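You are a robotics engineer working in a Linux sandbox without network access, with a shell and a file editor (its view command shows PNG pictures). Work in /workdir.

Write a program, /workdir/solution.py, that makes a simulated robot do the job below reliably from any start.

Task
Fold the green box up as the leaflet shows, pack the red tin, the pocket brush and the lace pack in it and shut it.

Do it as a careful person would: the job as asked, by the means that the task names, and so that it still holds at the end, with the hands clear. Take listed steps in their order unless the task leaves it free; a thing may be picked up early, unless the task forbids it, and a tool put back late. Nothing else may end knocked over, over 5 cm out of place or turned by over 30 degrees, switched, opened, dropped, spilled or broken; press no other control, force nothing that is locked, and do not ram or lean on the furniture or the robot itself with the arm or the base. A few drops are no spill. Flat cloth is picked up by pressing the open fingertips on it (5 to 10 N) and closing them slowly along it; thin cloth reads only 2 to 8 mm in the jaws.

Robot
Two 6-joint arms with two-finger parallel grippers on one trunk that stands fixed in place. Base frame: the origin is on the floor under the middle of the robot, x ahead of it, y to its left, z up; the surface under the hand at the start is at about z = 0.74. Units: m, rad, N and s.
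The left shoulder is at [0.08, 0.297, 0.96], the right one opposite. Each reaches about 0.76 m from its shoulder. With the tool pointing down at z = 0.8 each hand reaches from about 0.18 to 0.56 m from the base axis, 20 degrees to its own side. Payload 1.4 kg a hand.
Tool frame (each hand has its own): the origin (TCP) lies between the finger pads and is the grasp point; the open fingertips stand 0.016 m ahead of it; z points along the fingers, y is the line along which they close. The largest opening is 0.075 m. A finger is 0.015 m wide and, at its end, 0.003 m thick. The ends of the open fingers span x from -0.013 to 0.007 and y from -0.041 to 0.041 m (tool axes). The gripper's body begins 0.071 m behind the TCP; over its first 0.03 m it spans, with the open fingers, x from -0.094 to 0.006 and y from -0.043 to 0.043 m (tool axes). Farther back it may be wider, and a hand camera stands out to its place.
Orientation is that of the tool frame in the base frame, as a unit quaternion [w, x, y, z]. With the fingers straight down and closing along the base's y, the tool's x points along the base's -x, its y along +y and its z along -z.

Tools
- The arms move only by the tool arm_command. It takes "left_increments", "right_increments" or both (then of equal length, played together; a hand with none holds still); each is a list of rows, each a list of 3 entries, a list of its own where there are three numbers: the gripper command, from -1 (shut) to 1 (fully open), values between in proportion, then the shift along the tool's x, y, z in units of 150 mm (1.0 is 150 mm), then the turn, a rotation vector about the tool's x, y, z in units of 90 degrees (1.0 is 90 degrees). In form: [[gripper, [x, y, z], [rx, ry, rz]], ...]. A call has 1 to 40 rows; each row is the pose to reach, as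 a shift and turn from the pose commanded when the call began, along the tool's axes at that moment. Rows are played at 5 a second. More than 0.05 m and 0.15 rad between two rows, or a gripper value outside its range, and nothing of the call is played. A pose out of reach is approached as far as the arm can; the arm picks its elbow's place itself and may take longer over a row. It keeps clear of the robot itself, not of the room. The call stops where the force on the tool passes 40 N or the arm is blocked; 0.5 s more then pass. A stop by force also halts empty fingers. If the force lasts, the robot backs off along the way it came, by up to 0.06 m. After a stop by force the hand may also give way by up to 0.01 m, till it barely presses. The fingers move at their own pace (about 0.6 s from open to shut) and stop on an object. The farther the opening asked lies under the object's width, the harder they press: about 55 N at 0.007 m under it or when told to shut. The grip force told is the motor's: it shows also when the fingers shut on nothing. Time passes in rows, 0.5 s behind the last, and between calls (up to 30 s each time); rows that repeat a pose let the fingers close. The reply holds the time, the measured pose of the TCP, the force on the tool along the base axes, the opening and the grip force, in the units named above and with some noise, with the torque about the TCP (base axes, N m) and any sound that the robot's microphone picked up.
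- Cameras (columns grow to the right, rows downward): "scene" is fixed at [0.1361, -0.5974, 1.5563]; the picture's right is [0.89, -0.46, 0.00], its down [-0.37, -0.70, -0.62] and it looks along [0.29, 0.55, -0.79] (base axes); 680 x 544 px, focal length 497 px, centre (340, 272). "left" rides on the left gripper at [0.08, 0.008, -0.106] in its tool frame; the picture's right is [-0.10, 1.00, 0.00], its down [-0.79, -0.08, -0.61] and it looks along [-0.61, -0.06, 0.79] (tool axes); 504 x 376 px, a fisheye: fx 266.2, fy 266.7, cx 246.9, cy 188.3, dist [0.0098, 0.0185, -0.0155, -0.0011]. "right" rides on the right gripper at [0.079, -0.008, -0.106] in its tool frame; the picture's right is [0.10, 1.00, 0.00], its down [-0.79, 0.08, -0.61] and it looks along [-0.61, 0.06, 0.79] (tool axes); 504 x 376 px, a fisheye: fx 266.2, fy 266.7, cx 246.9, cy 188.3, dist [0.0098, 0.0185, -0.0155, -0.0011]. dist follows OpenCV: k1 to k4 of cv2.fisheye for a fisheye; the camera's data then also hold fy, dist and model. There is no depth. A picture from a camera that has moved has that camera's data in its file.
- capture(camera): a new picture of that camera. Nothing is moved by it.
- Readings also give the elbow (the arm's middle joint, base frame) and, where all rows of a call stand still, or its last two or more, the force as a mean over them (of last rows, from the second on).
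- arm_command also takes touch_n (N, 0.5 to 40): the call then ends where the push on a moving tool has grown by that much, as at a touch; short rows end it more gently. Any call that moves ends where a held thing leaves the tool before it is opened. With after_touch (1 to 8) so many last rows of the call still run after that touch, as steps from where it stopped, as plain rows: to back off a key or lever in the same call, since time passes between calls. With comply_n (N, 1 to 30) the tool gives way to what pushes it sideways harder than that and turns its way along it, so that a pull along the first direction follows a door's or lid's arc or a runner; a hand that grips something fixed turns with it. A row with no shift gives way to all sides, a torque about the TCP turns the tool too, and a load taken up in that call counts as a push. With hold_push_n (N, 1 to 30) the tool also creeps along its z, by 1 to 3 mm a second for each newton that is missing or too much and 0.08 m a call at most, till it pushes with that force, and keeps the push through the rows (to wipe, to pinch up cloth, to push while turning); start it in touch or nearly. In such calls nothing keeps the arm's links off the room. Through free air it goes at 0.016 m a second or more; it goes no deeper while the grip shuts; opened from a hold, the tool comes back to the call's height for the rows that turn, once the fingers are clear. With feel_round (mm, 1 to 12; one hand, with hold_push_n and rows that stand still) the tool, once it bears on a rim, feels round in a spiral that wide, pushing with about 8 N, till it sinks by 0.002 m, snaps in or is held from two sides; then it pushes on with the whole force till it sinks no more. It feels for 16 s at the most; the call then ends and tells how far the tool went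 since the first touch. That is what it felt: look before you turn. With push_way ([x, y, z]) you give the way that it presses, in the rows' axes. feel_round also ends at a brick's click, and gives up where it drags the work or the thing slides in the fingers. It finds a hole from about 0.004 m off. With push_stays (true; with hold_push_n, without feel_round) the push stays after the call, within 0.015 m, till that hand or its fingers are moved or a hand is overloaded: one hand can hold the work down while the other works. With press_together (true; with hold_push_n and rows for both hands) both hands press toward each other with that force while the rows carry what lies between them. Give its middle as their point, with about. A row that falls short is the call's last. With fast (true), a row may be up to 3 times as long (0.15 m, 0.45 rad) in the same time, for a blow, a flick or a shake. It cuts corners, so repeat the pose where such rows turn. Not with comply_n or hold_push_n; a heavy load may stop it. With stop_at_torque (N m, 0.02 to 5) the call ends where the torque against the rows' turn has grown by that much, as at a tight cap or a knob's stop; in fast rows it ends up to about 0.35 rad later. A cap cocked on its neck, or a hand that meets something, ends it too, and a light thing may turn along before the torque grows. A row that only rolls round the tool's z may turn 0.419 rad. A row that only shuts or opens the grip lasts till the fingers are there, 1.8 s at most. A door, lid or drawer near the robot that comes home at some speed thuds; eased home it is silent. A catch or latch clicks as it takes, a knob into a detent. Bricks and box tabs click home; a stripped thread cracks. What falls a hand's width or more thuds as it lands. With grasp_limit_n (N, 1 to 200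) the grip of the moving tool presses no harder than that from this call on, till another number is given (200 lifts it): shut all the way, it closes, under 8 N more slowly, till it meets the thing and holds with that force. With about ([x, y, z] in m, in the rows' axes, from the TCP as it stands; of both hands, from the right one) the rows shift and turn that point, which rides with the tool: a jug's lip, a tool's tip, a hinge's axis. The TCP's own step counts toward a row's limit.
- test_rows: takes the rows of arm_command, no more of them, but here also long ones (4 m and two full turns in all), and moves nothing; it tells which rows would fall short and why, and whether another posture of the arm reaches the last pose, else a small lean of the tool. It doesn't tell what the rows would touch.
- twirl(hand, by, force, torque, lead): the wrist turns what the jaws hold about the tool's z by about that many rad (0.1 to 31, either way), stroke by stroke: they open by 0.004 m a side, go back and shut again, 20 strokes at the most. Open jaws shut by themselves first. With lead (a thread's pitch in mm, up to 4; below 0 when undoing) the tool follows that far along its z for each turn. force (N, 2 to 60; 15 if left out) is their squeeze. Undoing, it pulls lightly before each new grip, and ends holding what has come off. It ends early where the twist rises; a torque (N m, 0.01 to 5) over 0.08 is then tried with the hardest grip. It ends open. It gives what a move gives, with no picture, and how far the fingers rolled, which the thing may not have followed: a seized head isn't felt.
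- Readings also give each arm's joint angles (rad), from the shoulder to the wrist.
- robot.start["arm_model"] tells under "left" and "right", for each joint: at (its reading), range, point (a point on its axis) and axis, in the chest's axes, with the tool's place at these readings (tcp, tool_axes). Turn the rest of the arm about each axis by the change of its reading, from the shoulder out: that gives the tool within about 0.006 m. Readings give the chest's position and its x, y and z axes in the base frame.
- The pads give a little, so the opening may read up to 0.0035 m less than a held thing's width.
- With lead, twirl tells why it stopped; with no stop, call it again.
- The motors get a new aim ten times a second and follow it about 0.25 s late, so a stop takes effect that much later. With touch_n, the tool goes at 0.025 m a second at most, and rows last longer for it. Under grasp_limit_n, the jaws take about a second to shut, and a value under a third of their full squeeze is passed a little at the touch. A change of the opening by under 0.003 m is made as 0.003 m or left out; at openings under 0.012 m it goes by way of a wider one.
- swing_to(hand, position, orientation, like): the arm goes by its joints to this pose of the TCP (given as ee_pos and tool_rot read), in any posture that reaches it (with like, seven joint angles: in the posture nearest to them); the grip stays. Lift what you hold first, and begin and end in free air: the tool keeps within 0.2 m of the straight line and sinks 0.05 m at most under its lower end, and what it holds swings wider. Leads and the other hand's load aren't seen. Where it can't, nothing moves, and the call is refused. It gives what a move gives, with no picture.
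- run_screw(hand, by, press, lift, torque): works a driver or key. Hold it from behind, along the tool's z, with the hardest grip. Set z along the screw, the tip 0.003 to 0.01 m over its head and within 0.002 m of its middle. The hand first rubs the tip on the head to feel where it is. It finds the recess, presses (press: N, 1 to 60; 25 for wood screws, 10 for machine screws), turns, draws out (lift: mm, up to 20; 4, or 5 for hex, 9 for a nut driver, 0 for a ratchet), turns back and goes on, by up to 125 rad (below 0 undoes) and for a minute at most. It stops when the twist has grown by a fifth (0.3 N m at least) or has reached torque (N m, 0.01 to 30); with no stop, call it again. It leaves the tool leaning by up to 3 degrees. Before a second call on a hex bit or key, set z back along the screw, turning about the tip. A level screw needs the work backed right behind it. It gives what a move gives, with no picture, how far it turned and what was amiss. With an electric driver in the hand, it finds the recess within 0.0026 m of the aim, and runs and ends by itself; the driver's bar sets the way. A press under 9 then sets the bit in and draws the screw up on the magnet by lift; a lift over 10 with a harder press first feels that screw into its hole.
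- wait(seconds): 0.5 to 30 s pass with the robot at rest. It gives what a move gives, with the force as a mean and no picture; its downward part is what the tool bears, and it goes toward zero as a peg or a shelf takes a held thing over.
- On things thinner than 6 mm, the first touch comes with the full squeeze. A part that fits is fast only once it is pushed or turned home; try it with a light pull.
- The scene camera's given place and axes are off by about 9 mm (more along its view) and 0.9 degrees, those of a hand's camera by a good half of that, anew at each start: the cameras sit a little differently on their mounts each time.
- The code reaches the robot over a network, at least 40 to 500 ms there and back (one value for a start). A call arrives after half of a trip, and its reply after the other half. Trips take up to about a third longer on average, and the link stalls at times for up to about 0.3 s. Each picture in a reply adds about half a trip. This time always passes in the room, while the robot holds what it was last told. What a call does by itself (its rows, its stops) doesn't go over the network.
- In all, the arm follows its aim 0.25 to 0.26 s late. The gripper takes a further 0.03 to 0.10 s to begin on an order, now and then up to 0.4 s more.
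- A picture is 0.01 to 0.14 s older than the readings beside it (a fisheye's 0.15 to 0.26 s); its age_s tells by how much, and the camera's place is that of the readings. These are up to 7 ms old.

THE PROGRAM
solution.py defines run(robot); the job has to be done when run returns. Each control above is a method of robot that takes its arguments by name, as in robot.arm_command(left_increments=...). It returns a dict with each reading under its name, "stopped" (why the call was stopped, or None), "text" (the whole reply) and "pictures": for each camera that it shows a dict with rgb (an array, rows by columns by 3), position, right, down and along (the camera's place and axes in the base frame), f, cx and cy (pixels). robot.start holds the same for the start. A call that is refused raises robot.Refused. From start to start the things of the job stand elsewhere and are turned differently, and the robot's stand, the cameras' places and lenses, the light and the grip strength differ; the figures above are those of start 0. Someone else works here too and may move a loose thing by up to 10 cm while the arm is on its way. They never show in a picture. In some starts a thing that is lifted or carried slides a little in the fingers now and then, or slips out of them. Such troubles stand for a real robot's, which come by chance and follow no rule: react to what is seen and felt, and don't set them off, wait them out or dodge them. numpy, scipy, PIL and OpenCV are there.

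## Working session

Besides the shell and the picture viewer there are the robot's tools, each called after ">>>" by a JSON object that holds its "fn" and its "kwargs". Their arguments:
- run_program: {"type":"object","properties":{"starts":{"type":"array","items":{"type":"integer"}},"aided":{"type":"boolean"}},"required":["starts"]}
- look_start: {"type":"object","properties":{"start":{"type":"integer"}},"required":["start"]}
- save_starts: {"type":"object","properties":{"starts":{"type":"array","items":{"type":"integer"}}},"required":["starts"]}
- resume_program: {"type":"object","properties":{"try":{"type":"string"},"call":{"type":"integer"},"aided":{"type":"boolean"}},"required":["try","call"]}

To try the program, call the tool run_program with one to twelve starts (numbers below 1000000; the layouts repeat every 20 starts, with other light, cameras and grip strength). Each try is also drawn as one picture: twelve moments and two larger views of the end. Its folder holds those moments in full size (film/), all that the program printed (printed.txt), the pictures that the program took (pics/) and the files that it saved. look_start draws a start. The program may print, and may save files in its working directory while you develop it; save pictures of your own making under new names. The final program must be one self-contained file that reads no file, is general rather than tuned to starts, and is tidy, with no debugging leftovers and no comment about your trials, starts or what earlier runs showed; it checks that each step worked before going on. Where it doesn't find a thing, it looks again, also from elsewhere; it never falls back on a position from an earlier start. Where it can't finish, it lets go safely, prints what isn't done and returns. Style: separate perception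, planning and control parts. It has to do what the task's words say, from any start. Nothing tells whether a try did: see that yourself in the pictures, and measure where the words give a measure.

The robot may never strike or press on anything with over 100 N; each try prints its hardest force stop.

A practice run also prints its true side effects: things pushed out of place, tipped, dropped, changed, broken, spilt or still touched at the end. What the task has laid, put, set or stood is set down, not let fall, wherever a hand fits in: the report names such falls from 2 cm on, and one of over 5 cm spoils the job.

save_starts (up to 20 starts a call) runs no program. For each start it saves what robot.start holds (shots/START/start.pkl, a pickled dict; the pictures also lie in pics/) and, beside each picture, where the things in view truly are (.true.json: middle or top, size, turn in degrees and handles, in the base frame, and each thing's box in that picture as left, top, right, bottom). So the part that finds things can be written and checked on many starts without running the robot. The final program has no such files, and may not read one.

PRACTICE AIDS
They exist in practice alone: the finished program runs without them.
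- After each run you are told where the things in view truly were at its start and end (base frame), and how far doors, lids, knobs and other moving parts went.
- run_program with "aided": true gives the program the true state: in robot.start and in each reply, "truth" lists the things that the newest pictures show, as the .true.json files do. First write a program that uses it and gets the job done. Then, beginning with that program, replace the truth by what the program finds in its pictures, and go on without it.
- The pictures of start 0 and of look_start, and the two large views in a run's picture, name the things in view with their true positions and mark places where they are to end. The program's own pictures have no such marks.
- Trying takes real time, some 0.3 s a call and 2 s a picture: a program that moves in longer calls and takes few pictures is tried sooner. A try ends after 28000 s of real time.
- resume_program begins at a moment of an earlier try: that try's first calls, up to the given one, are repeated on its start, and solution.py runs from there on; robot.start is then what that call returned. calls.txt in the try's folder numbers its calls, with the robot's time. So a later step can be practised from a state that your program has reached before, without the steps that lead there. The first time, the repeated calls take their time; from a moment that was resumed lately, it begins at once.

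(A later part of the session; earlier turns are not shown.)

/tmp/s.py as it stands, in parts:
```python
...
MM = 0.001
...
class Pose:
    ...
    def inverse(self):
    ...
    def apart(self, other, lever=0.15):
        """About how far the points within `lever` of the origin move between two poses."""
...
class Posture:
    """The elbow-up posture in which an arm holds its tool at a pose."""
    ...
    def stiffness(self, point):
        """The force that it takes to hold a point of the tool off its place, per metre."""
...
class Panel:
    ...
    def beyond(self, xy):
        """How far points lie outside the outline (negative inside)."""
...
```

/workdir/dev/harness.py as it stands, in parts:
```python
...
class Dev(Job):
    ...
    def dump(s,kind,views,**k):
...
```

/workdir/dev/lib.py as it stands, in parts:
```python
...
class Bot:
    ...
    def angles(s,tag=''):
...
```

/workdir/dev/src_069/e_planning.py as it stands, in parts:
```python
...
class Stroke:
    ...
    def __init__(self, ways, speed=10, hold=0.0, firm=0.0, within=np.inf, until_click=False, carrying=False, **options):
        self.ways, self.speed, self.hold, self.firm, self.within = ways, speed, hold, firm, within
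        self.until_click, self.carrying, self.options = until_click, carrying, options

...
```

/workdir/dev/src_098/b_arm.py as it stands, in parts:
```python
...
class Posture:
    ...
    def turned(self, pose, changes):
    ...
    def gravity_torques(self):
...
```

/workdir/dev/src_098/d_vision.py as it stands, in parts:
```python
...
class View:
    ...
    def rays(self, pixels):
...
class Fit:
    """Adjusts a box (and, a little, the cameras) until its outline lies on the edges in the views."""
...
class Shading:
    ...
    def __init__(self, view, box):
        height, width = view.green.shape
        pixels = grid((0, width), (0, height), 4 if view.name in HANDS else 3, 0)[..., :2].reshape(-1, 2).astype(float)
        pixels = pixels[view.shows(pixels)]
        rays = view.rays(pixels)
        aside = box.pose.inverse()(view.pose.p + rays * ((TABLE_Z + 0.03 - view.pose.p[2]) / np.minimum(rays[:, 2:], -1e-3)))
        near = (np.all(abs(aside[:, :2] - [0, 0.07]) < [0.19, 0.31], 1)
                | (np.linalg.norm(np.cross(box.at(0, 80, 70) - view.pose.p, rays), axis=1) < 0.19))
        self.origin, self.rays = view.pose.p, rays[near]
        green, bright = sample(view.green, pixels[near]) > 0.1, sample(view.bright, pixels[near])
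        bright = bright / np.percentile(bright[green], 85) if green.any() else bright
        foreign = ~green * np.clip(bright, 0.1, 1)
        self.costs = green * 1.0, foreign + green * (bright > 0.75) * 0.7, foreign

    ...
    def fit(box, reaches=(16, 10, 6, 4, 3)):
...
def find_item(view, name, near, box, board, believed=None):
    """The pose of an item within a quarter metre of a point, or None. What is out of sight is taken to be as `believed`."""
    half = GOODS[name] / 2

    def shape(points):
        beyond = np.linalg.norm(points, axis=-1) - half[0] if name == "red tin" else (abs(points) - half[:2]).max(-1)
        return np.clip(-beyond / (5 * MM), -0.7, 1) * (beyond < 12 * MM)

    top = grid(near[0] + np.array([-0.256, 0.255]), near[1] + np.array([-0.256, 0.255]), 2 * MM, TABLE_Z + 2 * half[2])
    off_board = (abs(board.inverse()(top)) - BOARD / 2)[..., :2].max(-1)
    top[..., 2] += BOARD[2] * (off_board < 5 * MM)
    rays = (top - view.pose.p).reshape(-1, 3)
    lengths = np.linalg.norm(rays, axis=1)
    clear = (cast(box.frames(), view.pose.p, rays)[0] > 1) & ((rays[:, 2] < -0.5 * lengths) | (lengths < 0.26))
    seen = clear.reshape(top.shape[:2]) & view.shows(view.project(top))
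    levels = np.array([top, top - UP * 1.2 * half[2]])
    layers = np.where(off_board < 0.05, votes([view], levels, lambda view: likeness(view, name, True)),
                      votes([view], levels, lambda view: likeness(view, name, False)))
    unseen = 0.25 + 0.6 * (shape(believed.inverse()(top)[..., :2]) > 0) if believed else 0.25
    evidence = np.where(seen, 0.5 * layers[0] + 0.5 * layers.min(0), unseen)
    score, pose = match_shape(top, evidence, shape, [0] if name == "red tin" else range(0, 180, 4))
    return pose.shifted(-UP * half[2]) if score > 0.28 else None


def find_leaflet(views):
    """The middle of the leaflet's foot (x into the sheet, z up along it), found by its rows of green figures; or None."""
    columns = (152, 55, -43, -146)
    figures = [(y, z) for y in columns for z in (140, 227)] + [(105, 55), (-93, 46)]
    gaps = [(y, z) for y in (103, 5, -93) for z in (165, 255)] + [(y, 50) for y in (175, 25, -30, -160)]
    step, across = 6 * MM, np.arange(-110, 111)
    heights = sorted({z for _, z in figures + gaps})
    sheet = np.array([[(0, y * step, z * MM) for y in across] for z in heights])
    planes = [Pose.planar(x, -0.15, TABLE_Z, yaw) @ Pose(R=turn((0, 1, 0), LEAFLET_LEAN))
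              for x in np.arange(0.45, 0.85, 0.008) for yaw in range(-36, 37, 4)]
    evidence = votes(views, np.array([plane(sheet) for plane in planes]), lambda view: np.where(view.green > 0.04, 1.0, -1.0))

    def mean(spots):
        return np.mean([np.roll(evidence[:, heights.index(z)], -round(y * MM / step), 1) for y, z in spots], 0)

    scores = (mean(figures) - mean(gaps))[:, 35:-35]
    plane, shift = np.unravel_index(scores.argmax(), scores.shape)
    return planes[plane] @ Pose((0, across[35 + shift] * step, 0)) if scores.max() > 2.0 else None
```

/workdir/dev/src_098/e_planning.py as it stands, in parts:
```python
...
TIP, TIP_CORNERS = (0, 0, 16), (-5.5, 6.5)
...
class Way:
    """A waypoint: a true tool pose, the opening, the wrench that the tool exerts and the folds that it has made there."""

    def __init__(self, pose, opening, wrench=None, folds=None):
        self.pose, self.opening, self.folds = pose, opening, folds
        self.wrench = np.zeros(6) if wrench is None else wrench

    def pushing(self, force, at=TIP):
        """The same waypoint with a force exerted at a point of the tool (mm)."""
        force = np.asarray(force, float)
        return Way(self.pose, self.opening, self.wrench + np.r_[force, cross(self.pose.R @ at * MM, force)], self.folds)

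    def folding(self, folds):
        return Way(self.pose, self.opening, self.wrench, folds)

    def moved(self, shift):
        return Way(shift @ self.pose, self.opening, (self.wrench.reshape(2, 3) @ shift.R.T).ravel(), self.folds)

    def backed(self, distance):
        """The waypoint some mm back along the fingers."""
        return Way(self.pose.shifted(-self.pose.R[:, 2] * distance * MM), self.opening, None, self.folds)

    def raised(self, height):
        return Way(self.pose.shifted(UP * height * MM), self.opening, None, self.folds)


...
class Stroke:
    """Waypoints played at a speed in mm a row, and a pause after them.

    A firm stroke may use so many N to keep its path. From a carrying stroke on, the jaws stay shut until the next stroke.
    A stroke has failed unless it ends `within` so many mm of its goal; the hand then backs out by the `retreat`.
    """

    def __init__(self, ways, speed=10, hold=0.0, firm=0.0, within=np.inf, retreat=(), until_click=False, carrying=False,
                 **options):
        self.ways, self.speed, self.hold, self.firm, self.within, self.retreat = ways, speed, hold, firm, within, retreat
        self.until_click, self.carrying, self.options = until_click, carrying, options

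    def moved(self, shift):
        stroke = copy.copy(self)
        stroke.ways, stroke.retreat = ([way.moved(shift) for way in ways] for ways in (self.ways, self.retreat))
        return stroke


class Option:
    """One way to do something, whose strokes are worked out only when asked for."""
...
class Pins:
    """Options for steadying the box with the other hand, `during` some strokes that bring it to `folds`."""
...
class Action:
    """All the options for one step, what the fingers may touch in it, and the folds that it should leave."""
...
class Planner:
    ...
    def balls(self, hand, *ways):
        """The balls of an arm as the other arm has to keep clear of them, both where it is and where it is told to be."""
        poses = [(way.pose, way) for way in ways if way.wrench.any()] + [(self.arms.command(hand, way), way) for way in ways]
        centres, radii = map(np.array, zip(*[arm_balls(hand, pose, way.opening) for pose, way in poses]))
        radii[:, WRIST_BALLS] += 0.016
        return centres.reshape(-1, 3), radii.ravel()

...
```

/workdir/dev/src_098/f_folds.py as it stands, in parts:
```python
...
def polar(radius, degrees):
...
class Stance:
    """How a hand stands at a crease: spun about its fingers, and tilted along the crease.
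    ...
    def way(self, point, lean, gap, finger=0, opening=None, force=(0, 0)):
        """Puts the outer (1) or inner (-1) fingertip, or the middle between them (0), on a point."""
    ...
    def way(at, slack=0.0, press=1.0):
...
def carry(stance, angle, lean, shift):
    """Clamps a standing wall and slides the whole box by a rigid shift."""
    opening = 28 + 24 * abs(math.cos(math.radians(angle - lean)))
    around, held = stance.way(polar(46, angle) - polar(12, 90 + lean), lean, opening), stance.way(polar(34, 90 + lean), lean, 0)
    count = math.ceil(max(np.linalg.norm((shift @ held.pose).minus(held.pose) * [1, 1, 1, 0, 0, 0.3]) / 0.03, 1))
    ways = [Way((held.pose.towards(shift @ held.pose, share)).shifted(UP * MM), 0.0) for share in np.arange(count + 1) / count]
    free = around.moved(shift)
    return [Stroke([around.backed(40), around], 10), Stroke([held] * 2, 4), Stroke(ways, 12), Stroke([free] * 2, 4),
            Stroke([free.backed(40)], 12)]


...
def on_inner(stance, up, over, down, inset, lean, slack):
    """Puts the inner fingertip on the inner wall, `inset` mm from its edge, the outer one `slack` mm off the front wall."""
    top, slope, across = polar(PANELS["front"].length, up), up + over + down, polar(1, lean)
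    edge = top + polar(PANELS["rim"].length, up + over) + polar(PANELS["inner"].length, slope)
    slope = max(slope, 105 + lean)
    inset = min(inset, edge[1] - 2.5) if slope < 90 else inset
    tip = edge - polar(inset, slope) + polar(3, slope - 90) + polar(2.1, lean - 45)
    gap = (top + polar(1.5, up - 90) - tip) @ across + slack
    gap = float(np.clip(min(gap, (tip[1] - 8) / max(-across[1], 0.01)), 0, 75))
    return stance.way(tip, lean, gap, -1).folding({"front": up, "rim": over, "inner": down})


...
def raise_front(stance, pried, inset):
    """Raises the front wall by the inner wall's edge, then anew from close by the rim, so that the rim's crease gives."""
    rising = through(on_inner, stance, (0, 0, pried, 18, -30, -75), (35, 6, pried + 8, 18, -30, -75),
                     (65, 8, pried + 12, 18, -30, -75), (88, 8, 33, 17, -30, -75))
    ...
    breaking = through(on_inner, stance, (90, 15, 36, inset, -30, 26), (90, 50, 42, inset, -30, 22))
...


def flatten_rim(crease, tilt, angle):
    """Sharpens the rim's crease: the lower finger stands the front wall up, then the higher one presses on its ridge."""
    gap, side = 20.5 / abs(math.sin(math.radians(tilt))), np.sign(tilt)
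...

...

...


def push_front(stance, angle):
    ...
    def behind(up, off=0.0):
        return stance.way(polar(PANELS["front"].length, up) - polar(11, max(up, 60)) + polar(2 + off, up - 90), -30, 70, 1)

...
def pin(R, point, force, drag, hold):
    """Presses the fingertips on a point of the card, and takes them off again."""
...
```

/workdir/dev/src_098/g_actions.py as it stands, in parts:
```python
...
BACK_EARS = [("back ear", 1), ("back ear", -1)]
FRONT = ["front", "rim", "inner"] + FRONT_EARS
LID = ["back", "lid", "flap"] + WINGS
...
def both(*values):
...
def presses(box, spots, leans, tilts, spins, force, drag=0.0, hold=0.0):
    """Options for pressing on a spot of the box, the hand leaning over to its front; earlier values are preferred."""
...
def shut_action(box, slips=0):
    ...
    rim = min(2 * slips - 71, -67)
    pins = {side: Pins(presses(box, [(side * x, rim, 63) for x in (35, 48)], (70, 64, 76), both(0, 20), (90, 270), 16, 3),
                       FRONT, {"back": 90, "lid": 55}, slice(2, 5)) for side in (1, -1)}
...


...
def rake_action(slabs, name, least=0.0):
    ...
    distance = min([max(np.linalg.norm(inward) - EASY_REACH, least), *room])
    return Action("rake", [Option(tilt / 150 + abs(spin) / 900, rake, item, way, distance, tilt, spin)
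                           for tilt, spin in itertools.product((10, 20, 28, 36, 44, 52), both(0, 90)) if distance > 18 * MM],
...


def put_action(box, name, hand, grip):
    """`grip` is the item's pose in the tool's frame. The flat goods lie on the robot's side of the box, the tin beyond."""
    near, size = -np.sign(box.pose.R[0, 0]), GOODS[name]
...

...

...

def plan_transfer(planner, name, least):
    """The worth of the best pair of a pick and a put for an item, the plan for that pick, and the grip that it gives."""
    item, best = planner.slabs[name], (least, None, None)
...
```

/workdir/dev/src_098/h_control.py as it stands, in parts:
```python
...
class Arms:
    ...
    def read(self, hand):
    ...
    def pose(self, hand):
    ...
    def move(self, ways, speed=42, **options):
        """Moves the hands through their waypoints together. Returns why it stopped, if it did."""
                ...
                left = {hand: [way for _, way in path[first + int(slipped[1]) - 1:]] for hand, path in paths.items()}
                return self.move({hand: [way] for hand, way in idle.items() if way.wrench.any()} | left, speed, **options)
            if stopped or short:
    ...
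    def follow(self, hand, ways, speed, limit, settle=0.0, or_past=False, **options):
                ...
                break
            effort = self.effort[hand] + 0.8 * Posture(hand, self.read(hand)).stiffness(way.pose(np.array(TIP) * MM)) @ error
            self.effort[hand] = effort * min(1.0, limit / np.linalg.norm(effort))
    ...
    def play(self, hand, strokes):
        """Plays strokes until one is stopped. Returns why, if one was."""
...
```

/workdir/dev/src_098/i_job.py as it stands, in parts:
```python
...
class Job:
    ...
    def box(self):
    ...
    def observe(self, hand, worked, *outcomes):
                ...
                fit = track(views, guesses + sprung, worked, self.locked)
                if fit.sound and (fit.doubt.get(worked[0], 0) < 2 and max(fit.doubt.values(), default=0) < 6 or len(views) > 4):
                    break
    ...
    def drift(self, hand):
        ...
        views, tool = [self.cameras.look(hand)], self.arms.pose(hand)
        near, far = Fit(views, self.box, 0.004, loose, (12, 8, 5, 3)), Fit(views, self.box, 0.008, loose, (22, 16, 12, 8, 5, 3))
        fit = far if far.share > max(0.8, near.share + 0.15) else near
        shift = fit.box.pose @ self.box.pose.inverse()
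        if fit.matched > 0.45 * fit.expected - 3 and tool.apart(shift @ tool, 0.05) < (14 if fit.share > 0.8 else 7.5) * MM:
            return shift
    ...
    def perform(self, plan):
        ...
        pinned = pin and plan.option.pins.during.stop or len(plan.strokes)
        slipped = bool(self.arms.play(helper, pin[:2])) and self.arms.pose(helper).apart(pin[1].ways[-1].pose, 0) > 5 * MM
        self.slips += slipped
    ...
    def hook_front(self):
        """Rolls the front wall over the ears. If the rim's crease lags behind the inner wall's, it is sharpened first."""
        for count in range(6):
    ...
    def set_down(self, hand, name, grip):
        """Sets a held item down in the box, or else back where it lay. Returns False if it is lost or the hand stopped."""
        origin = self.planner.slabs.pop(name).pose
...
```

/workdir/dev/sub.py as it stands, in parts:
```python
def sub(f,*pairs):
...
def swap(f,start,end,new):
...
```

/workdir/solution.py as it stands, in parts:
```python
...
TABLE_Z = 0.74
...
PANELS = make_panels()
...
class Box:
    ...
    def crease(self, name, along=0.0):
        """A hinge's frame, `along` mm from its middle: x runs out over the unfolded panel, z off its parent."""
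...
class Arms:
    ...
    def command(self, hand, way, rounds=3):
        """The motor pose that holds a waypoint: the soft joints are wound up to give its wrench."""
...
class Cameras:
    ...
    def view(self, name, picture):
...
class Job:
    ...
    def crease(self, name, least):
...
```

```bash
cd /workdir; cat > dev/reflow.py <<'E'
import ast,glob,io,tokenize
def strip(s):
    t=ast.parse(s)
    for n in ast.walk(t):
        if isinstance(n,(ast.FunctionDef,ast.ClassDef,ast.Module)) and ast.get_docstring(n): n.body[0].value.value=''
    return ast.dump(t)
for f in sorted(glob.glob('/workdir/src/*.py')):
    s0=s=open(f).read(); skip=set()
    while True:
        L=s.split('\n'); todo=[i for i,l in enumerate(L) if len(l)>120 and l not in skip]
        if not todo: break
        i=todo[0]; stack=[]; cands=[]; prev=None
        for t in tokenize.generate_tokens(io.StringIO(s).readline):
            if t.start[0]==i+1 and stack and prev and prev.end[0]==i+1 and t.type not in(tokenize.NL,tokenize.COMMENT):
                kind=0 if t.string=='for' else 1 if prev.string==',' else 2 if t.string in('if','else','or','and') else 3 if t.string in('+','@','|') else None
                if kind is not None:
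                    a,b=L[i][:t.start[1]].rstrip(),' '*stack[-1]+L[i][t.start[1]:]
                    if len(a)<=120 and len(b)<=120: cands.append((len(stack)*4+kind,-len(a),a,b))
            if t.type==tokenize.OP and t.string in '([{': stack.append(t.end[1])
            if t.type==tokenize.OP and t.string in ')]}': stack.pop()
            prev=t
        if not cands: skip.add(L[i]); print('MANUAL',f[13:14],L[i].strip()[:60]); continue
        _,_,a,b=min(cands); ind=len(b)-len(b.lstrip()); nx=L[i+1]
        if len(nx)-len(nx.lstrip())==ind and b.endswith(',') and len(b)+1+len(nx.strip())<=120: L[i:i+2]=[a,b+' '+nx.strip()]
        else: L[i:i+1]=[a,b]
        print(L[i][-60:].rjust(60),'\n   >>',L[i+1].strip()); s='\n'.join(L)
    assert strip(s)==strip(s0); open(f,'w').write(s)
E
cat > /tmp/e.py <<'E'
exec(open('dev/sub.py').read())
sub('d_vision.py',("What is out of sight is taken to be as `believed`.","What is out of sight counts as `believed`."),
("(x into the sheet, z up along it), found by its rows of green figures; or None.","(x into the sheet, z up along it), found by its green figures; or None."))
sub('e_planning.py',("the wrench that the tool exerts and the folds that it has made there.","the wrench that the tool exerts and the folds made by then."),
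("From a carrying stroke on, the jaws stay shut until the next stroke.","After a carrying stroke, the jaws stay shut until the next one."),
("        self.ways, self.speed, self.hold, self.firm, self.within, self.retreat = ways, speed, hold, firm, within, retreat\n        self.until_click, self.carrying, self.options = until_click, carrying, options",
 "        self.ways, self.speed, self.hold, self.firm, self.within = ways, speed, hold, firm, within\n        self.retreat, self.until_click, self.carrying, self.options = retreat, until_click, carrying, options"),
("The balls of an arm as the other arm has to keep clear of them, both where it is and where it is told to be.","The balls that the other arm has to keep clear of, both where an arm is and where it is told to be."))
sub('f_folds.py',("Puts the inner fingertip on the inner wall, `inset` mm from its edge, the outer one `slack` mm off the front wall.","Puts one fingertip on the inner wall, `inset` mm from its edge, the other `slack` mm off the front wall."),
("by the inner wall's edge, then anew from close by the rim, so that","by the inner wall's edge, then anew from near the rim, so that"),
("the lower finger stands the front wall up, then the higher one presses on its ridge.","the lower finger stands the front wall up, the higher one presses on its ridge."),
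("    around, held = stance.way(polar(46, angle) - polar(12, 90 + lean), lean, opening), stance.way(polar(34, 90 + lean), lean, 0)",
 "    around = stance.way(polar(46, angle) - polar(12, 90 + lean), lean, opening)\n    held = stance.way(polar(34, 90 + lean), lean, 0)"))
sub('g_actions.py',("The flat goods lie on the robot's side of the box, the tin beyond.","The flat goods lie on the robot's side, the tin beyond."),
("the plan for that pick, and the grip that it gives.","the plan for that pick, and its grip."))
sub('h_control.py',("            effort = self.effort[hand] + 0.8 * Posture(hand, self.read(hand)).stiffness(way.pose(np.array(TIP) * MM)) @ error",
"            stiffness = Posture(hand, self.read(hand)).stiffness(way.pose(np.array(TIP) * MM))\n            effort = self.effort[hand] + 0.8 * stiffness @ error"),
("                return self.move({hand: [way] for hand, way in idle.items() if way.wrench.any()} | left, speed, **options)",
"                pressing = {hand: [way] for hand, way in idle.items() if way.wrench.any()}\n                return self.move(pressing | left, speed, **options)"))
sub('i_job.py',("If the rim's crease lags behind the inner wall's, it is sharpened first.","A rim's crease that lags behind is sharpened first."),
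("or else back where it lay. Returns False if it is lost or the hand stopped.","or else back where it lay. Returns False on a slip or a stop."),
("        near, far = Fit(views, self.box, 0.004, loose, (12, 8, 5, 3)), Fit(views, self.box, 0.008, loose, (22, 16, 12, 8, 5, 3))",
 "        near = Fit(views, self.box, 0.004, loose, (12, 8, 5, 3))\n        far = Fit(views, self.box, 0.008, loose, (22, 16, 12, 8, 5, 3))"),
("        shift = fit.box.pose @ self.box.pose.inverse()\n","        shift, limit = fit.box.pose @ self.box.pose.inverse(), 14 if fit.share > 0.8 else 7.5\n"),
("< (14 if fit.share > 0.8 else 7.5) * MM","< limit * MM"),
("                if fit.sound and (fit.doubt.get(worked[0], 0) < 2 and max(fit.doubt.values(), default=0) < 6 or len(views) > 4):",
 "                sure = fit.doubt.get(worked[0], 0) < 2 and max(fit.doubt.values(), default=0) < 6\n                if fit.sound and (sure or len(views) > 4):"),
("        slipped = bool(self.arms.play(helper, pin[:2])) and self.arms.pose(helper).apart(pin[1].ways[-1].pose, 0) > 5 * MM",
 "        halted = bool(self.arms.play(helper, pin[:2]))\n        slipped = halted and self.arms.pose(helper).apart(pin[1].ways[-1].pose, 0) > 5 * MM"))
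E
python3 /tmp/e.py && python3 dev/reflow.py
```

```text
, [-14, 5.5, -12, 6], [-28, 5.5, -12, 6], [-2, 10, -28, 10], 
   >> [-22, 10, -28, 10],
np.radians([0.045, 0.06, 0.61, 1.5]), np.radians([0, -0.8]), 
   >> np.zeros(6)]
0.45, 2.4, 1.8, 2.0]), np.radians([0.015, 0.04, 0.08, 0.3]), 
   >> np.radians([0.25, 0.35]), [0.0055] * 3, [0.007] * 3]
                     return self.lean @ posture.turned(read, 
   >> self.values[:6] + np.r_[0, self.values[6:10], 0] * posture.gravity_torques())
end((np.full(len(xyz), k), rim, xyz, frame(rim), frame(xyz), 
   >> CUT[name] * facing * CARD * view.focal[0],
tack([frame(EDGES[name][0][::3] + EDGES[name][1][::3] * out) 
   >> for name, frame in frames.items()])
max(), (turned @ pose).shifted(shifts[scores.argmax(), 0])), 
   >> key=lambda found: found[0])
                      aside = box.pose.inverse()(view.pose.p 
   >> + rays * ((TABLE_Z + 0.03 - view.pose.p[2]) / np.minimum(rays[:, 2:], -1e-3)))
for key, frame in box.frames().items() if key not in moved}) 
   >> for shading in shadings]
ftfreq(size, 1 / (size * cell)) for size in evidence.shape], 
   >> indexing="ij"), -1)
                             evidence = votes(views, ground, 
   >> lambda view: np.where(view.green > 0.12, 1.0, np.where(view.bright > 70, -0.6, -0.05)))
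all(abs(points) < BOARD[:2] / 2 - [0, BOARD_LABEL / 2], -1), 
   >> range(0, 180, 3))
= votes(views, np.array([plane(sheet) for plane in planes]), 
   >> lambda view: np.where(view.green > 0.04, 1.0, -1.0))
DE = {"left": Pose((0.22, 0.46, 0.99), turn(UP, 40) @ DOWN), 
   >> "right": Pose((0.17, -0.53, 0.99), turn(UP, -55) @ DOWN)}
 if way.wrench.any()] + [(self.arms.command(hand, way), way) 
   >> for way in ways]
      Stroke([gripping] * 3, 10, hold=0.5, grasp_limit_n=7), 
   >> Stroke([held(2, 0, 21)] * 3, 10, hold=0.5, grasp_limit_n=16),
se.towards(shift @ held.pose, share)).shifted(UP * MM), 0.0) 
   >> for share in np.arange(count + 1) / count]
d.backed(40), around], 10), Stroke([held] * 3, 4, hold=4.0), 
   >> Stroke([free, free, free.backed(40)], 12)]
e, (32, 0, 20, inset, -30, 10), (60, 2, 22, inset, -30, 15), 
   >> (90, 5, 25, inset, -30, 26))
e.raised(35), before]), Stroke(rising, 8, hold=3.0, firm=8), 
   >> Stroke(rising[-3:3:-2] + [off, anew]),
- polar(11, max(up, 60)) + polar(2 + off, up - 90), -30, 70, 
   >> 1)
k in spaced(flap, 114, 11)[1:]], 5, firm=7, retreat=retreat, 
   >> settle=1.5),
e(name, up * 8), spin, tilt - up * 90)) for spin in (0, 180) 
   >> for tilt in both(0, 10, 20)]
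3)], (-25, -18, -32), both(0, 20), (90, 270), 11), ["base"], 
   >> during=during)
(tilt) / 150 - 0.13, flatten_rim, box.crease("front"), tilt, 
   >> box.angles["front"], pins=pins)
                                       return Action("lift", 
   >> [Option((50 - top) / 40 + abs(tilt) / 150 + abs(along) / 400, lift_lid, box, along, spin, tilt, top,
                                        for top, spin, tilt, 
   >> along in itertools.product((50, 42), (0, 180), both(0, 15, 30), both(0, 25))],
or x in (35, 48)], (70, 64, 76), both(0, 20), (90, 270), 16, 
   >> 3),
                                       return Action("shut", 
   >> [Option(abs(tilt) / 150 + abs(along) / 200, shut, Stance(box.crease("back", along), spin, tilt),
                                                   for tilt, 
   >> spin in itertools.product((10, 20, 28, 36, 44, 52), both(0, 90)) if distance > 18 * MM],
plan(Action("pick", [option], action.touched, hands=[hand]), 
   >> max(best[0] + option.penalty, 0.15))
          between = Way(begin.pose.towards(way.pose, share), 
   >> begin.opening + (way.opening - begin.opening) * share,
                    GOODS_SPOTS = [np.array([x, y, TABLE_Z]) 
   >> for x, y in ((0.5, 0.25), (0.33, 0.35), (0.35, 0.1), (0.6, 0.05), (0.45, -0.4))]
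 sorted((self.box.at(0, y, 0) for y in (-110, 0, 130, 220)), 
   >> key=lambda spot: np.linalg.norm(spot - base))
pot, bearing_of(spot - base) + roll, lean=lean, pitch=pitch, 
   >> distance=distance)
rk("squaring the side", lambda: self.box.angles[name] >= 85, 
   >> lambda box: square_action(box, name), family(name), 2)
```

```bash
cd /workdir; grep -n -B2 -A4 '^ *\[-22, 10, -28, 10\],$' src/b_arm.py; grep -n -A3 'CUT\[name\] \* facing' src/d_vision.py; grep -n -A3 'grasp_limit_n=7' src/f_folds.py; grep -n -A2 'rising\[-3:3:-2\]' src/f_folds.py; grep -n -A8 'def lift_action' src/g_actions.py
```

```text
78-FINGER_BALLS = np.array([[4, 1.5, 13, 3], [-1, 1.5, 13, 3], [-6, 1.5, 13, 3], [3, 3, 3, 4], [-15, 3, 3, 4],
79-                         [1, 5.5, -12, 6], [-14, 5.5, -12, 6], [-28, 5.5, -12, 6], [-2, 10, -28, 10],
80:                         [-22, 10, -28, 10],
81-                         [-42, 10, -30, 10], [-6, 15, -46, 14], [-34, 15, -48, 14], [-62, 15, -54, 12],
82-                         [-6, 15, -64, 14], [-42, 15, -64, 14], [-80, 15, -65, 13]]) * MM
83-HAND_BALLS = np.array([[x, y, -86, 16] for x in (-9, -32, -56, -79) for y in (-30, 0, 30)]
84-                      + [[-44, 0, -112, 34], [-44, 0, -140, 34], [-44, 0, -166, 38],
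135:                          CUT[name] * facing * CARD * view.focal[0],
136-                          (out + np.outer(np.where(facing > 0, -0.1, 0.1), side)) @ frame.R.T,
137-                          out[:, [1, 0, 2]] * [-1, 1, 0] @ frame.R.T))
138-        panel, rim, middle, rims, middles, cut_width, outward, along = map(np.concatenate, zip(*parts))
56:            Stroke([gripping] * 3, 10, hold=0.5, grasp_limit_n=7),
57-            Stroke([held(2, 0, 21)] * 3, 10, hold=0.5, grasp_limit_n=16),
58-            Stroke([held(lean, 0, 21) for lean in spaced(2, top, 10)], 6, hold=2.0 if top > 45 else 7.0),
59-            Stroke([held(eased, 0, 18)], 10),
192:            Stroke(rising[-3:3:-2] + [off, anew]),
193-            Stroke(again, 8, firm=8), Stroke(breaking, 4, firm=15, settle=1.5, or_past=True)]
194-
133:def lift_action(box):
134-    pins = base_pins(box, {"back": 55})
135-    return Action("lift",
136-                  [Option((50 - top) / 40 + abs(tilt) / 150 + abs(along) / 400, lift_lid, box, along, spin, tilt, top,
137-                                  pins=pins)
138-                           for top, spin, tilt,
139-                   along in itertools.product((50, 42), (0, 180), both(0, 15, 30), both(0, 25))],
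140-                  LID, {"back": 18})
141-
```

```bash
cd /workdir; cat src/*.py > /tmp/before.py; cat > /tmp/e.py <<'E'
exec(open('dev/sub.py').read())
swap('b_arm.py','                         [-22, 10, -28, 10],\n','HAND_BALLS','''                         [-22, 10, -28, 10], [-42, 10, -30, 10], [-6, 15, -46, 14], [-34, 15, -48, 14],
                         [-62, 15, -54, 12], [-6, 15, -64, 14], [-42, 15, -64, 14], [-80, 15, -65, 13]]) * MM
''')
swap('b_arm.py','        return self.lean @ posture.turned(read,','\n\n','''        errors = self.values[:6] + np.r_[0, self.values[6:10], 0] * posture.gravity_torques()
        return self.lean @ posture.turned(read, errors)''')
swap('d_vision.py','        aside = box.pose.inverse()(view.pose.p\n','        near = (np.all','''        ranges = (TABLE_Z + 0.03 - view.pose.p[2]) / np.minimum(rays[:, 2:], -1e-3)
        aside = box.pose.inverse()(view.pose.p + rays * ranges)
''')
swap('e_planning.py','        poses = [(way.pose, way) for way in ways if way.wrench.any()]','        centres, radii = map','''        poses = [(way.pose, way) for way in ways if way.wrench.any()]
        poses += [(self.arms.command(hand, way), way) for way in ways]
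''')
swap('f_folds.py','        return stance.way(polar(PANELS["front"].length, up) - polar(11','\n\n','''        tip = polar(PANELS["front"].length, up) - polar(11, max(up, 60)) + polar(2 + off, up - 90)
        return stance.way(tip, -30, 70, 1)''')
sub('f_folds.py',('''[off, anew]),
            Stroke(again, 8, firm=8), Stroke(breaking''','''[off, anew]), Stroke(again, 8, firm=8),
            Stroke(breaking'''))
swap('g_actions.py','    return Action("lift",','\n\n','''    choices = itertools.product((50, 42), (0, 180), both(0, 15, 30), both(0, 25))
    options = [Option((50 - top) / 40 + abs(tilt) / 150 + abs(along) / 400, lift_lid, box, along, spin, tilt, top,
                      pins=pins) for top, spin, tilt, along in choices]
    return Action("lift", options, LID, {"back": 18})''')
swap('g_actions.py','    pins = {side: Pins(presses(box, [(side * x, rim, 63)','\n\n','''    spots = {side: [(side * x, rim, 63) for x in (35, 48)] for side in (1, -1)}
    pins = {side: Pins(presses(box, spots[side], (70, 64, 76), both(0, 20), (90, 270), 16, 3), FRONT,
                       {"back": 90, "lid": 55}, slice(2, 5)) for side in spots}
    options = [Option(abs(tilt) / 150 + abs(along) / 200, shut, Stance(box.crease("back", along), spin, tilt),
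                      *(box.angles[name] for name in LID[:3]), pins=pins[np.sign(along)])
               for spin, tilt, along in itertools.product((0, 180), both(0, 10, 20, 28), both(25, 40))]
    return Action("shut", options, LID + FRONT, dict.fromkeys(LID + BACK_EARS, 90))''')
swap('g_actions.py','    return Action("rake",','\n\n','''    options = [Option(tilt / 150 + abs(spin) / 900, rake, item, way, distance, tilt, spin)
               for tilt, spin in itertools.product((10, 20, 28, 36, 44, 52), both(0, 90)) if distance > 18 * MM]
    return Action("rake", options, [name, "board"], hands=[hand])''')
E
python3 /tmp/e.py; cat src/*.py > solution.py; python3 -m py_compile solution.py; awk 'length>120' solution.py | wc -l; wc -l solution.py
python3 - <<'E'
import ast,difflib,glob
def norm(s):
    t=ast.parse(s)
    for n in ast.walk(t):
        if isinstance(n,(ast.FunctionDef,ast.ClassDef,ast.Module)) and ast.get_docstring(n): n.body[0].value.value=''
    return ast.unparse(t).split('\n')
a=norm(''.join(open(f).read() for f in sorted(glob.glob('/workdir/dev/src_098/*.py')))); b=norm(open('/workdir/solution.py').read())
for l in difflib.unified_diff(a,b,n=0,lineterm=''):
    if not l.startswith('@'): print(l[0],l[1:].strip()[:330])
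E
grep -n "#" solution.py | grep -v "====" | cut -c1-150; grep -nE "open\(|pickle|truth|import " solution.py; cat dev/end.py
```

```text
0
2481 solution.py
- --
+ ++
- return self.lean @ posture.turned(read, self.values[:6] + np.r_[0, self.values[6:10], 0] * posture.gravity_torques())
+ errors = self.values[:6] + np.r_[0, self.values[6:10], 0] * posture.gravity_torques()
+ return self.lean @ posture.turned(read, errors)
- aside = box.pose.inverse()(view.pose.p + rays * ((TABLE_Z + 0.03 - view.pose.p[2]) / np.minimum(rays[:, 2:], -0.001)))
+ ranges = (TABLE_Z + 0.03 - view.pose.p[2]) / np.minimum(rays[:, 2:], -0.001)
+ aside = box.pose.inverse()(view.pose.p + rays * ranges)
- self.ways, self.speed, self.hold, self.firm, self.within, self.retreat = (ways, speed, hold, firm, within, retreat)
- self.until_click, self.carrying, self.options = (until_click, carrying, options)
+ self.ways, self.speed, self.hold, self.firm, self.within = (ways, speed, hold, firm, within)
+ self.retreat, self.until_click, self.carrying, self.options = (retreat, until_click, carrying, options)
- poses = [(way.pose, way) for way in ways if way.wrench.any()] + [(self.arms.command(hand, way), way) for way in ways]
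+ poses = [(way.pose, way) for way in ways if way.wrench.any()]
+ poses += [(self.arms.command(hand, way), way) for way in ways]
- around, held = (stance.way(polar(46, angle) - polar(12, 90 + lean), lean, opening), stance.way(polar(34, 90 + lean), lean, 0))
+ around = stance.way(polar(46, angle) - polar(12, 90 + lean), lean, opening)
+ held = stance.way(polar(34, 90 + lean), lean, 0)
- return stance.way(polar(PANELS['front'].length, up) - polar(11, max(up, 60)) + polar(2 + off, up - 90), -30, 70, 1)
+ tip = polar(PANELS['front'].length, up) - polar(11, max(up, 60)) + polar(2 + off, up - 90)
+ return stance.way(tip, -30, 70, 1)
- return Action('lift', [Option((50 - top) / 40 + abs(tilt) / 150 + abs(along) / 400, lift_lid, box, along, spin, tilt, top, pins=pins) for top, spin, tilt, along in itertools.product((50, 42), (0, 180), both(0, 15, 30), both(0, 25))], LID, {'back': 18})
+ choices = itertools.product((50, 42), (0, 180), both(0, 15, 30), both(0, 25))
+ options = [Option((50 - top) / 40 + abs(tilt) / 150 + abs(along) / 400, lift_lid, box, along, spin, tilt, top, pins=pins) for top, spin, tilt, along in choices]
+ return Action('lift', options, LID, {'back': 18})
- pins = {side: Pins(presses(box, [(side * x, rim, 63) for x in (35, 48)], (70, 64, 76), both(0, 20), (90, 270), 16, 3), FRONT, {'back': 90, 'lid': 55}, slice(2, 5)) for side in (1, -1)}
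- return Action('shut', [Option(abs(tilt) / 150 + abs(along) / 200, shut, Stance(box.crease('back', along), spin, tilt), *(box.angles[name] for name in LID[:3]), pins=pins[np.sign(along)]) for spin, tilt, along in itertools.product((0, 180), both(0, 10, 20, 28), both(25, 40))], LID + FRONT, dict.fromkeys(LID + BACK_EARS, 90))
+ spots = {side: [(side * x, rim, 63) for x in (35, 48)] for side in (1, -1)}
+ pins = {side: Pins(presses(box, spots[side], (70, 64, 76), both(0, 20), (90, 270), 16, 3), FRONT, {'back': 90, 'lid': 55}, slice(2, 5)) for side in spots}
+ options = [Option(abs(tilt) / 150 + abs(along) / 200, shut, Stance(box.crease('back', along), spin, tilt), *(box.angles[name] for name in LID[:3]), pins=pins[np.sign(along)]) for spin, tilt, along in itertools.product((0, 180), both(0, 10, 20, 28), both(25, 40))]
+ return Action('shut', options, LID + FRONT, dict.fromkeys(LID + BACK_EARS, 90))
- return Action('rake', [Option(tilt / 150 + abs(spin) / 900, rake, item, way, distance, tilt, spin) for tilt, spin in itertools.product((10, 20, 28, 36, 44, 52), both(0, 90)) if distance > 18 * MM], [name, 'board'], hands=[hand])
+ options = [Option(tilt / 150 + abs(spin) / 900, rake, item, way, distance, tilt, spin) for tilt, spin in itertools.product((10, 20, 28, 36, 44, 52), both(0, 90)) if distance > 18 * MM]
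+ return Action('rake', options, [name, 'board'], hands=[hand])
- return self.move({hand: [way] for hand, way in idle.items() if way.wrench.any()} | left, speed, **options)
+ pressing = {hand: [way] for hand, way in idle.items() if way.wrench.any()}
+ return self.move(pressing | left, speed, **options)
- effort = self.effort[hand] + 0.8 * Posture(hand, self.read(hand)).stiffness(way.pose(np.array(TIP) * MM)) @ error
+ stiffness = Posture(hand, self.read(hand)).stiffness(way.pose(np.array(TIP) * MM))
+ effort = self.effort[hand] + 0.8 * stiffness @ error
- if fit.sound and (fit.doubt.get(worked[0], 0) < 2 and max(fit.doubt.values(), default=0) < 6 or len(views) > 4):
+ sure = fit.doubt.get(worked[0], 0) < 2 and max(fit.doubt.values(), default=0) < 6
+ if fit.sound and (sure or len(views) > 4):
- near, far = (Fit(views, self.box, 0.004, loose, (12, 8, 5, 3)), Fit(views, self.box, 0.008, loose, (22, 16, 12, 8, 5, 3)))
+ near = Fit(views, self.box, 0.004, loose, (12, 8, 5, 3))
+ far = Fit(views, self.box, 0.008, loose, (22, 16, 12, 8, 5, 3))
- shift = fit.box.pose @ self.box.pose.inverse()
- if fit.matched > 0.45 * fit.expected - 3 and tool.apart(shift @ tool, 0.05) < (14 if fit.share > 0.8 else 7.5) * MM:
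+ shift, limit = (fit.box.pose @ self.box.pose.inverse(), 14 if fit.share > 0.8 else 7.5)
+ if fit.matched > 0.45 * fit.expected - 3 and tool.apart(shift @ tool, 0.05) < limit * MM:
- slipped = bool(self.arms.play(helper, pin[:2])) and self.arms.pose(helper).apart(pin[1].ways[-1].pose, 0) > 5 * MM
+ halted = bool(self.arms.play(helper, pin[:2]))
+ slipped = halted and self.arms.pose(helper).apart(pin[1].ways[-1].pose, 0) > 5 * MM
28:# Geometry
133:# Arm model
208:# Balls (x, y, z, radius in mm, tool frame) that cover one finger, from its pad outward, and the rest of the hand.
262:# Box model: panels on hinges, in mm on the flat blank. The roll-over front wall
263:# lies towards -y, the lid towards +y; side +1 is at +x and side -1 at -x.
406:# Perception
889:# Planning: waypoints, free space and ways through it
1206:# Planning: the strokes that fold a crease
1209:KEEP = 0.57  # the share of a held fold that the card keeps
1210:HOOKED = 82  # the front wall stands this steeply only while the inner wall hooks over the ears
1211:CURLED = 70  # the rim and the inner wall together keep this much of a fold only once the rim's crease has given
1578:# Planning: the options for each step
1820:# Control
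2014:# The job
2017:# Where the box is best worked on (x, y, yaw) with its lid to the right; turned or mirrored if the lid lies to the left.
2022:# What a lid that was nearly shut and a front wall that was nearly rolled spring back to.
2025:COMFORT = 0.5  # a plan worth less than this is a reason to slide the box to a better place
2026:SLANT_SHORTFALL = 8 * MM  # a slanted hand comes down short of an item by this times the sine of its slant
2040:    # ----- moving about
2064:    # ----- finding things
2208:    # ----- doing one step
2311:    # ----- the steps
7:import contextlib
8:import copy
9:import functools
10:import itertools
11:import math
12:import re
14:import cv2
15:import numpy as np
16:from scipy.optimize import least_squares
"""for each run: the last picture with all goods in the open box, and the last two hand pictures"""
import sys,glob,cv2,os,numpy as np
rows=[]
for r in sys.argv[1:]:
    fs=sorted([f for f in glob.glob(r+'/pics/*.png') if 'scene' not in f],key=lambda f:int(os.path.basename(f).split('_')[0]))
    def goods(f):
        b,g,rr=cv2.imread(f)[:230,110:400].astype(float).transpose(2,0,1)
        return min(((rr>1.8*g)&(rr>50)).sum(),((b>1.5*rr)&(b>1.25*g)&(b>35)).sum())
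    best=[f for f in fs[-16:] if goods(f)>250] or fs[-6:-5]
    ims=[cv2.resize(cv2.imread(f)[:300,32:472],(330,225),interpolation=cv2.INTER_AREA) for f in (max(best[-3:],key=goods),fs[-2],fs[-1])]
    cv2.putText(ims[0],r.split('start')[1],(4,24),0,.8,(0,255,255),2); rows.append(np.hstack(ims))
if len(rows)%2: rows.append(rows[0]*0)
cv2.imwrite('/tmp/m.png',np.vstack([np.hstack(rows[i:i+2]) for i in range(0,len(rows),2)]))
```

```bash
cd /workdir; cp -r src dev/src_099; cp solution.py dev/solution_099.py
```

```text
(no output)
```

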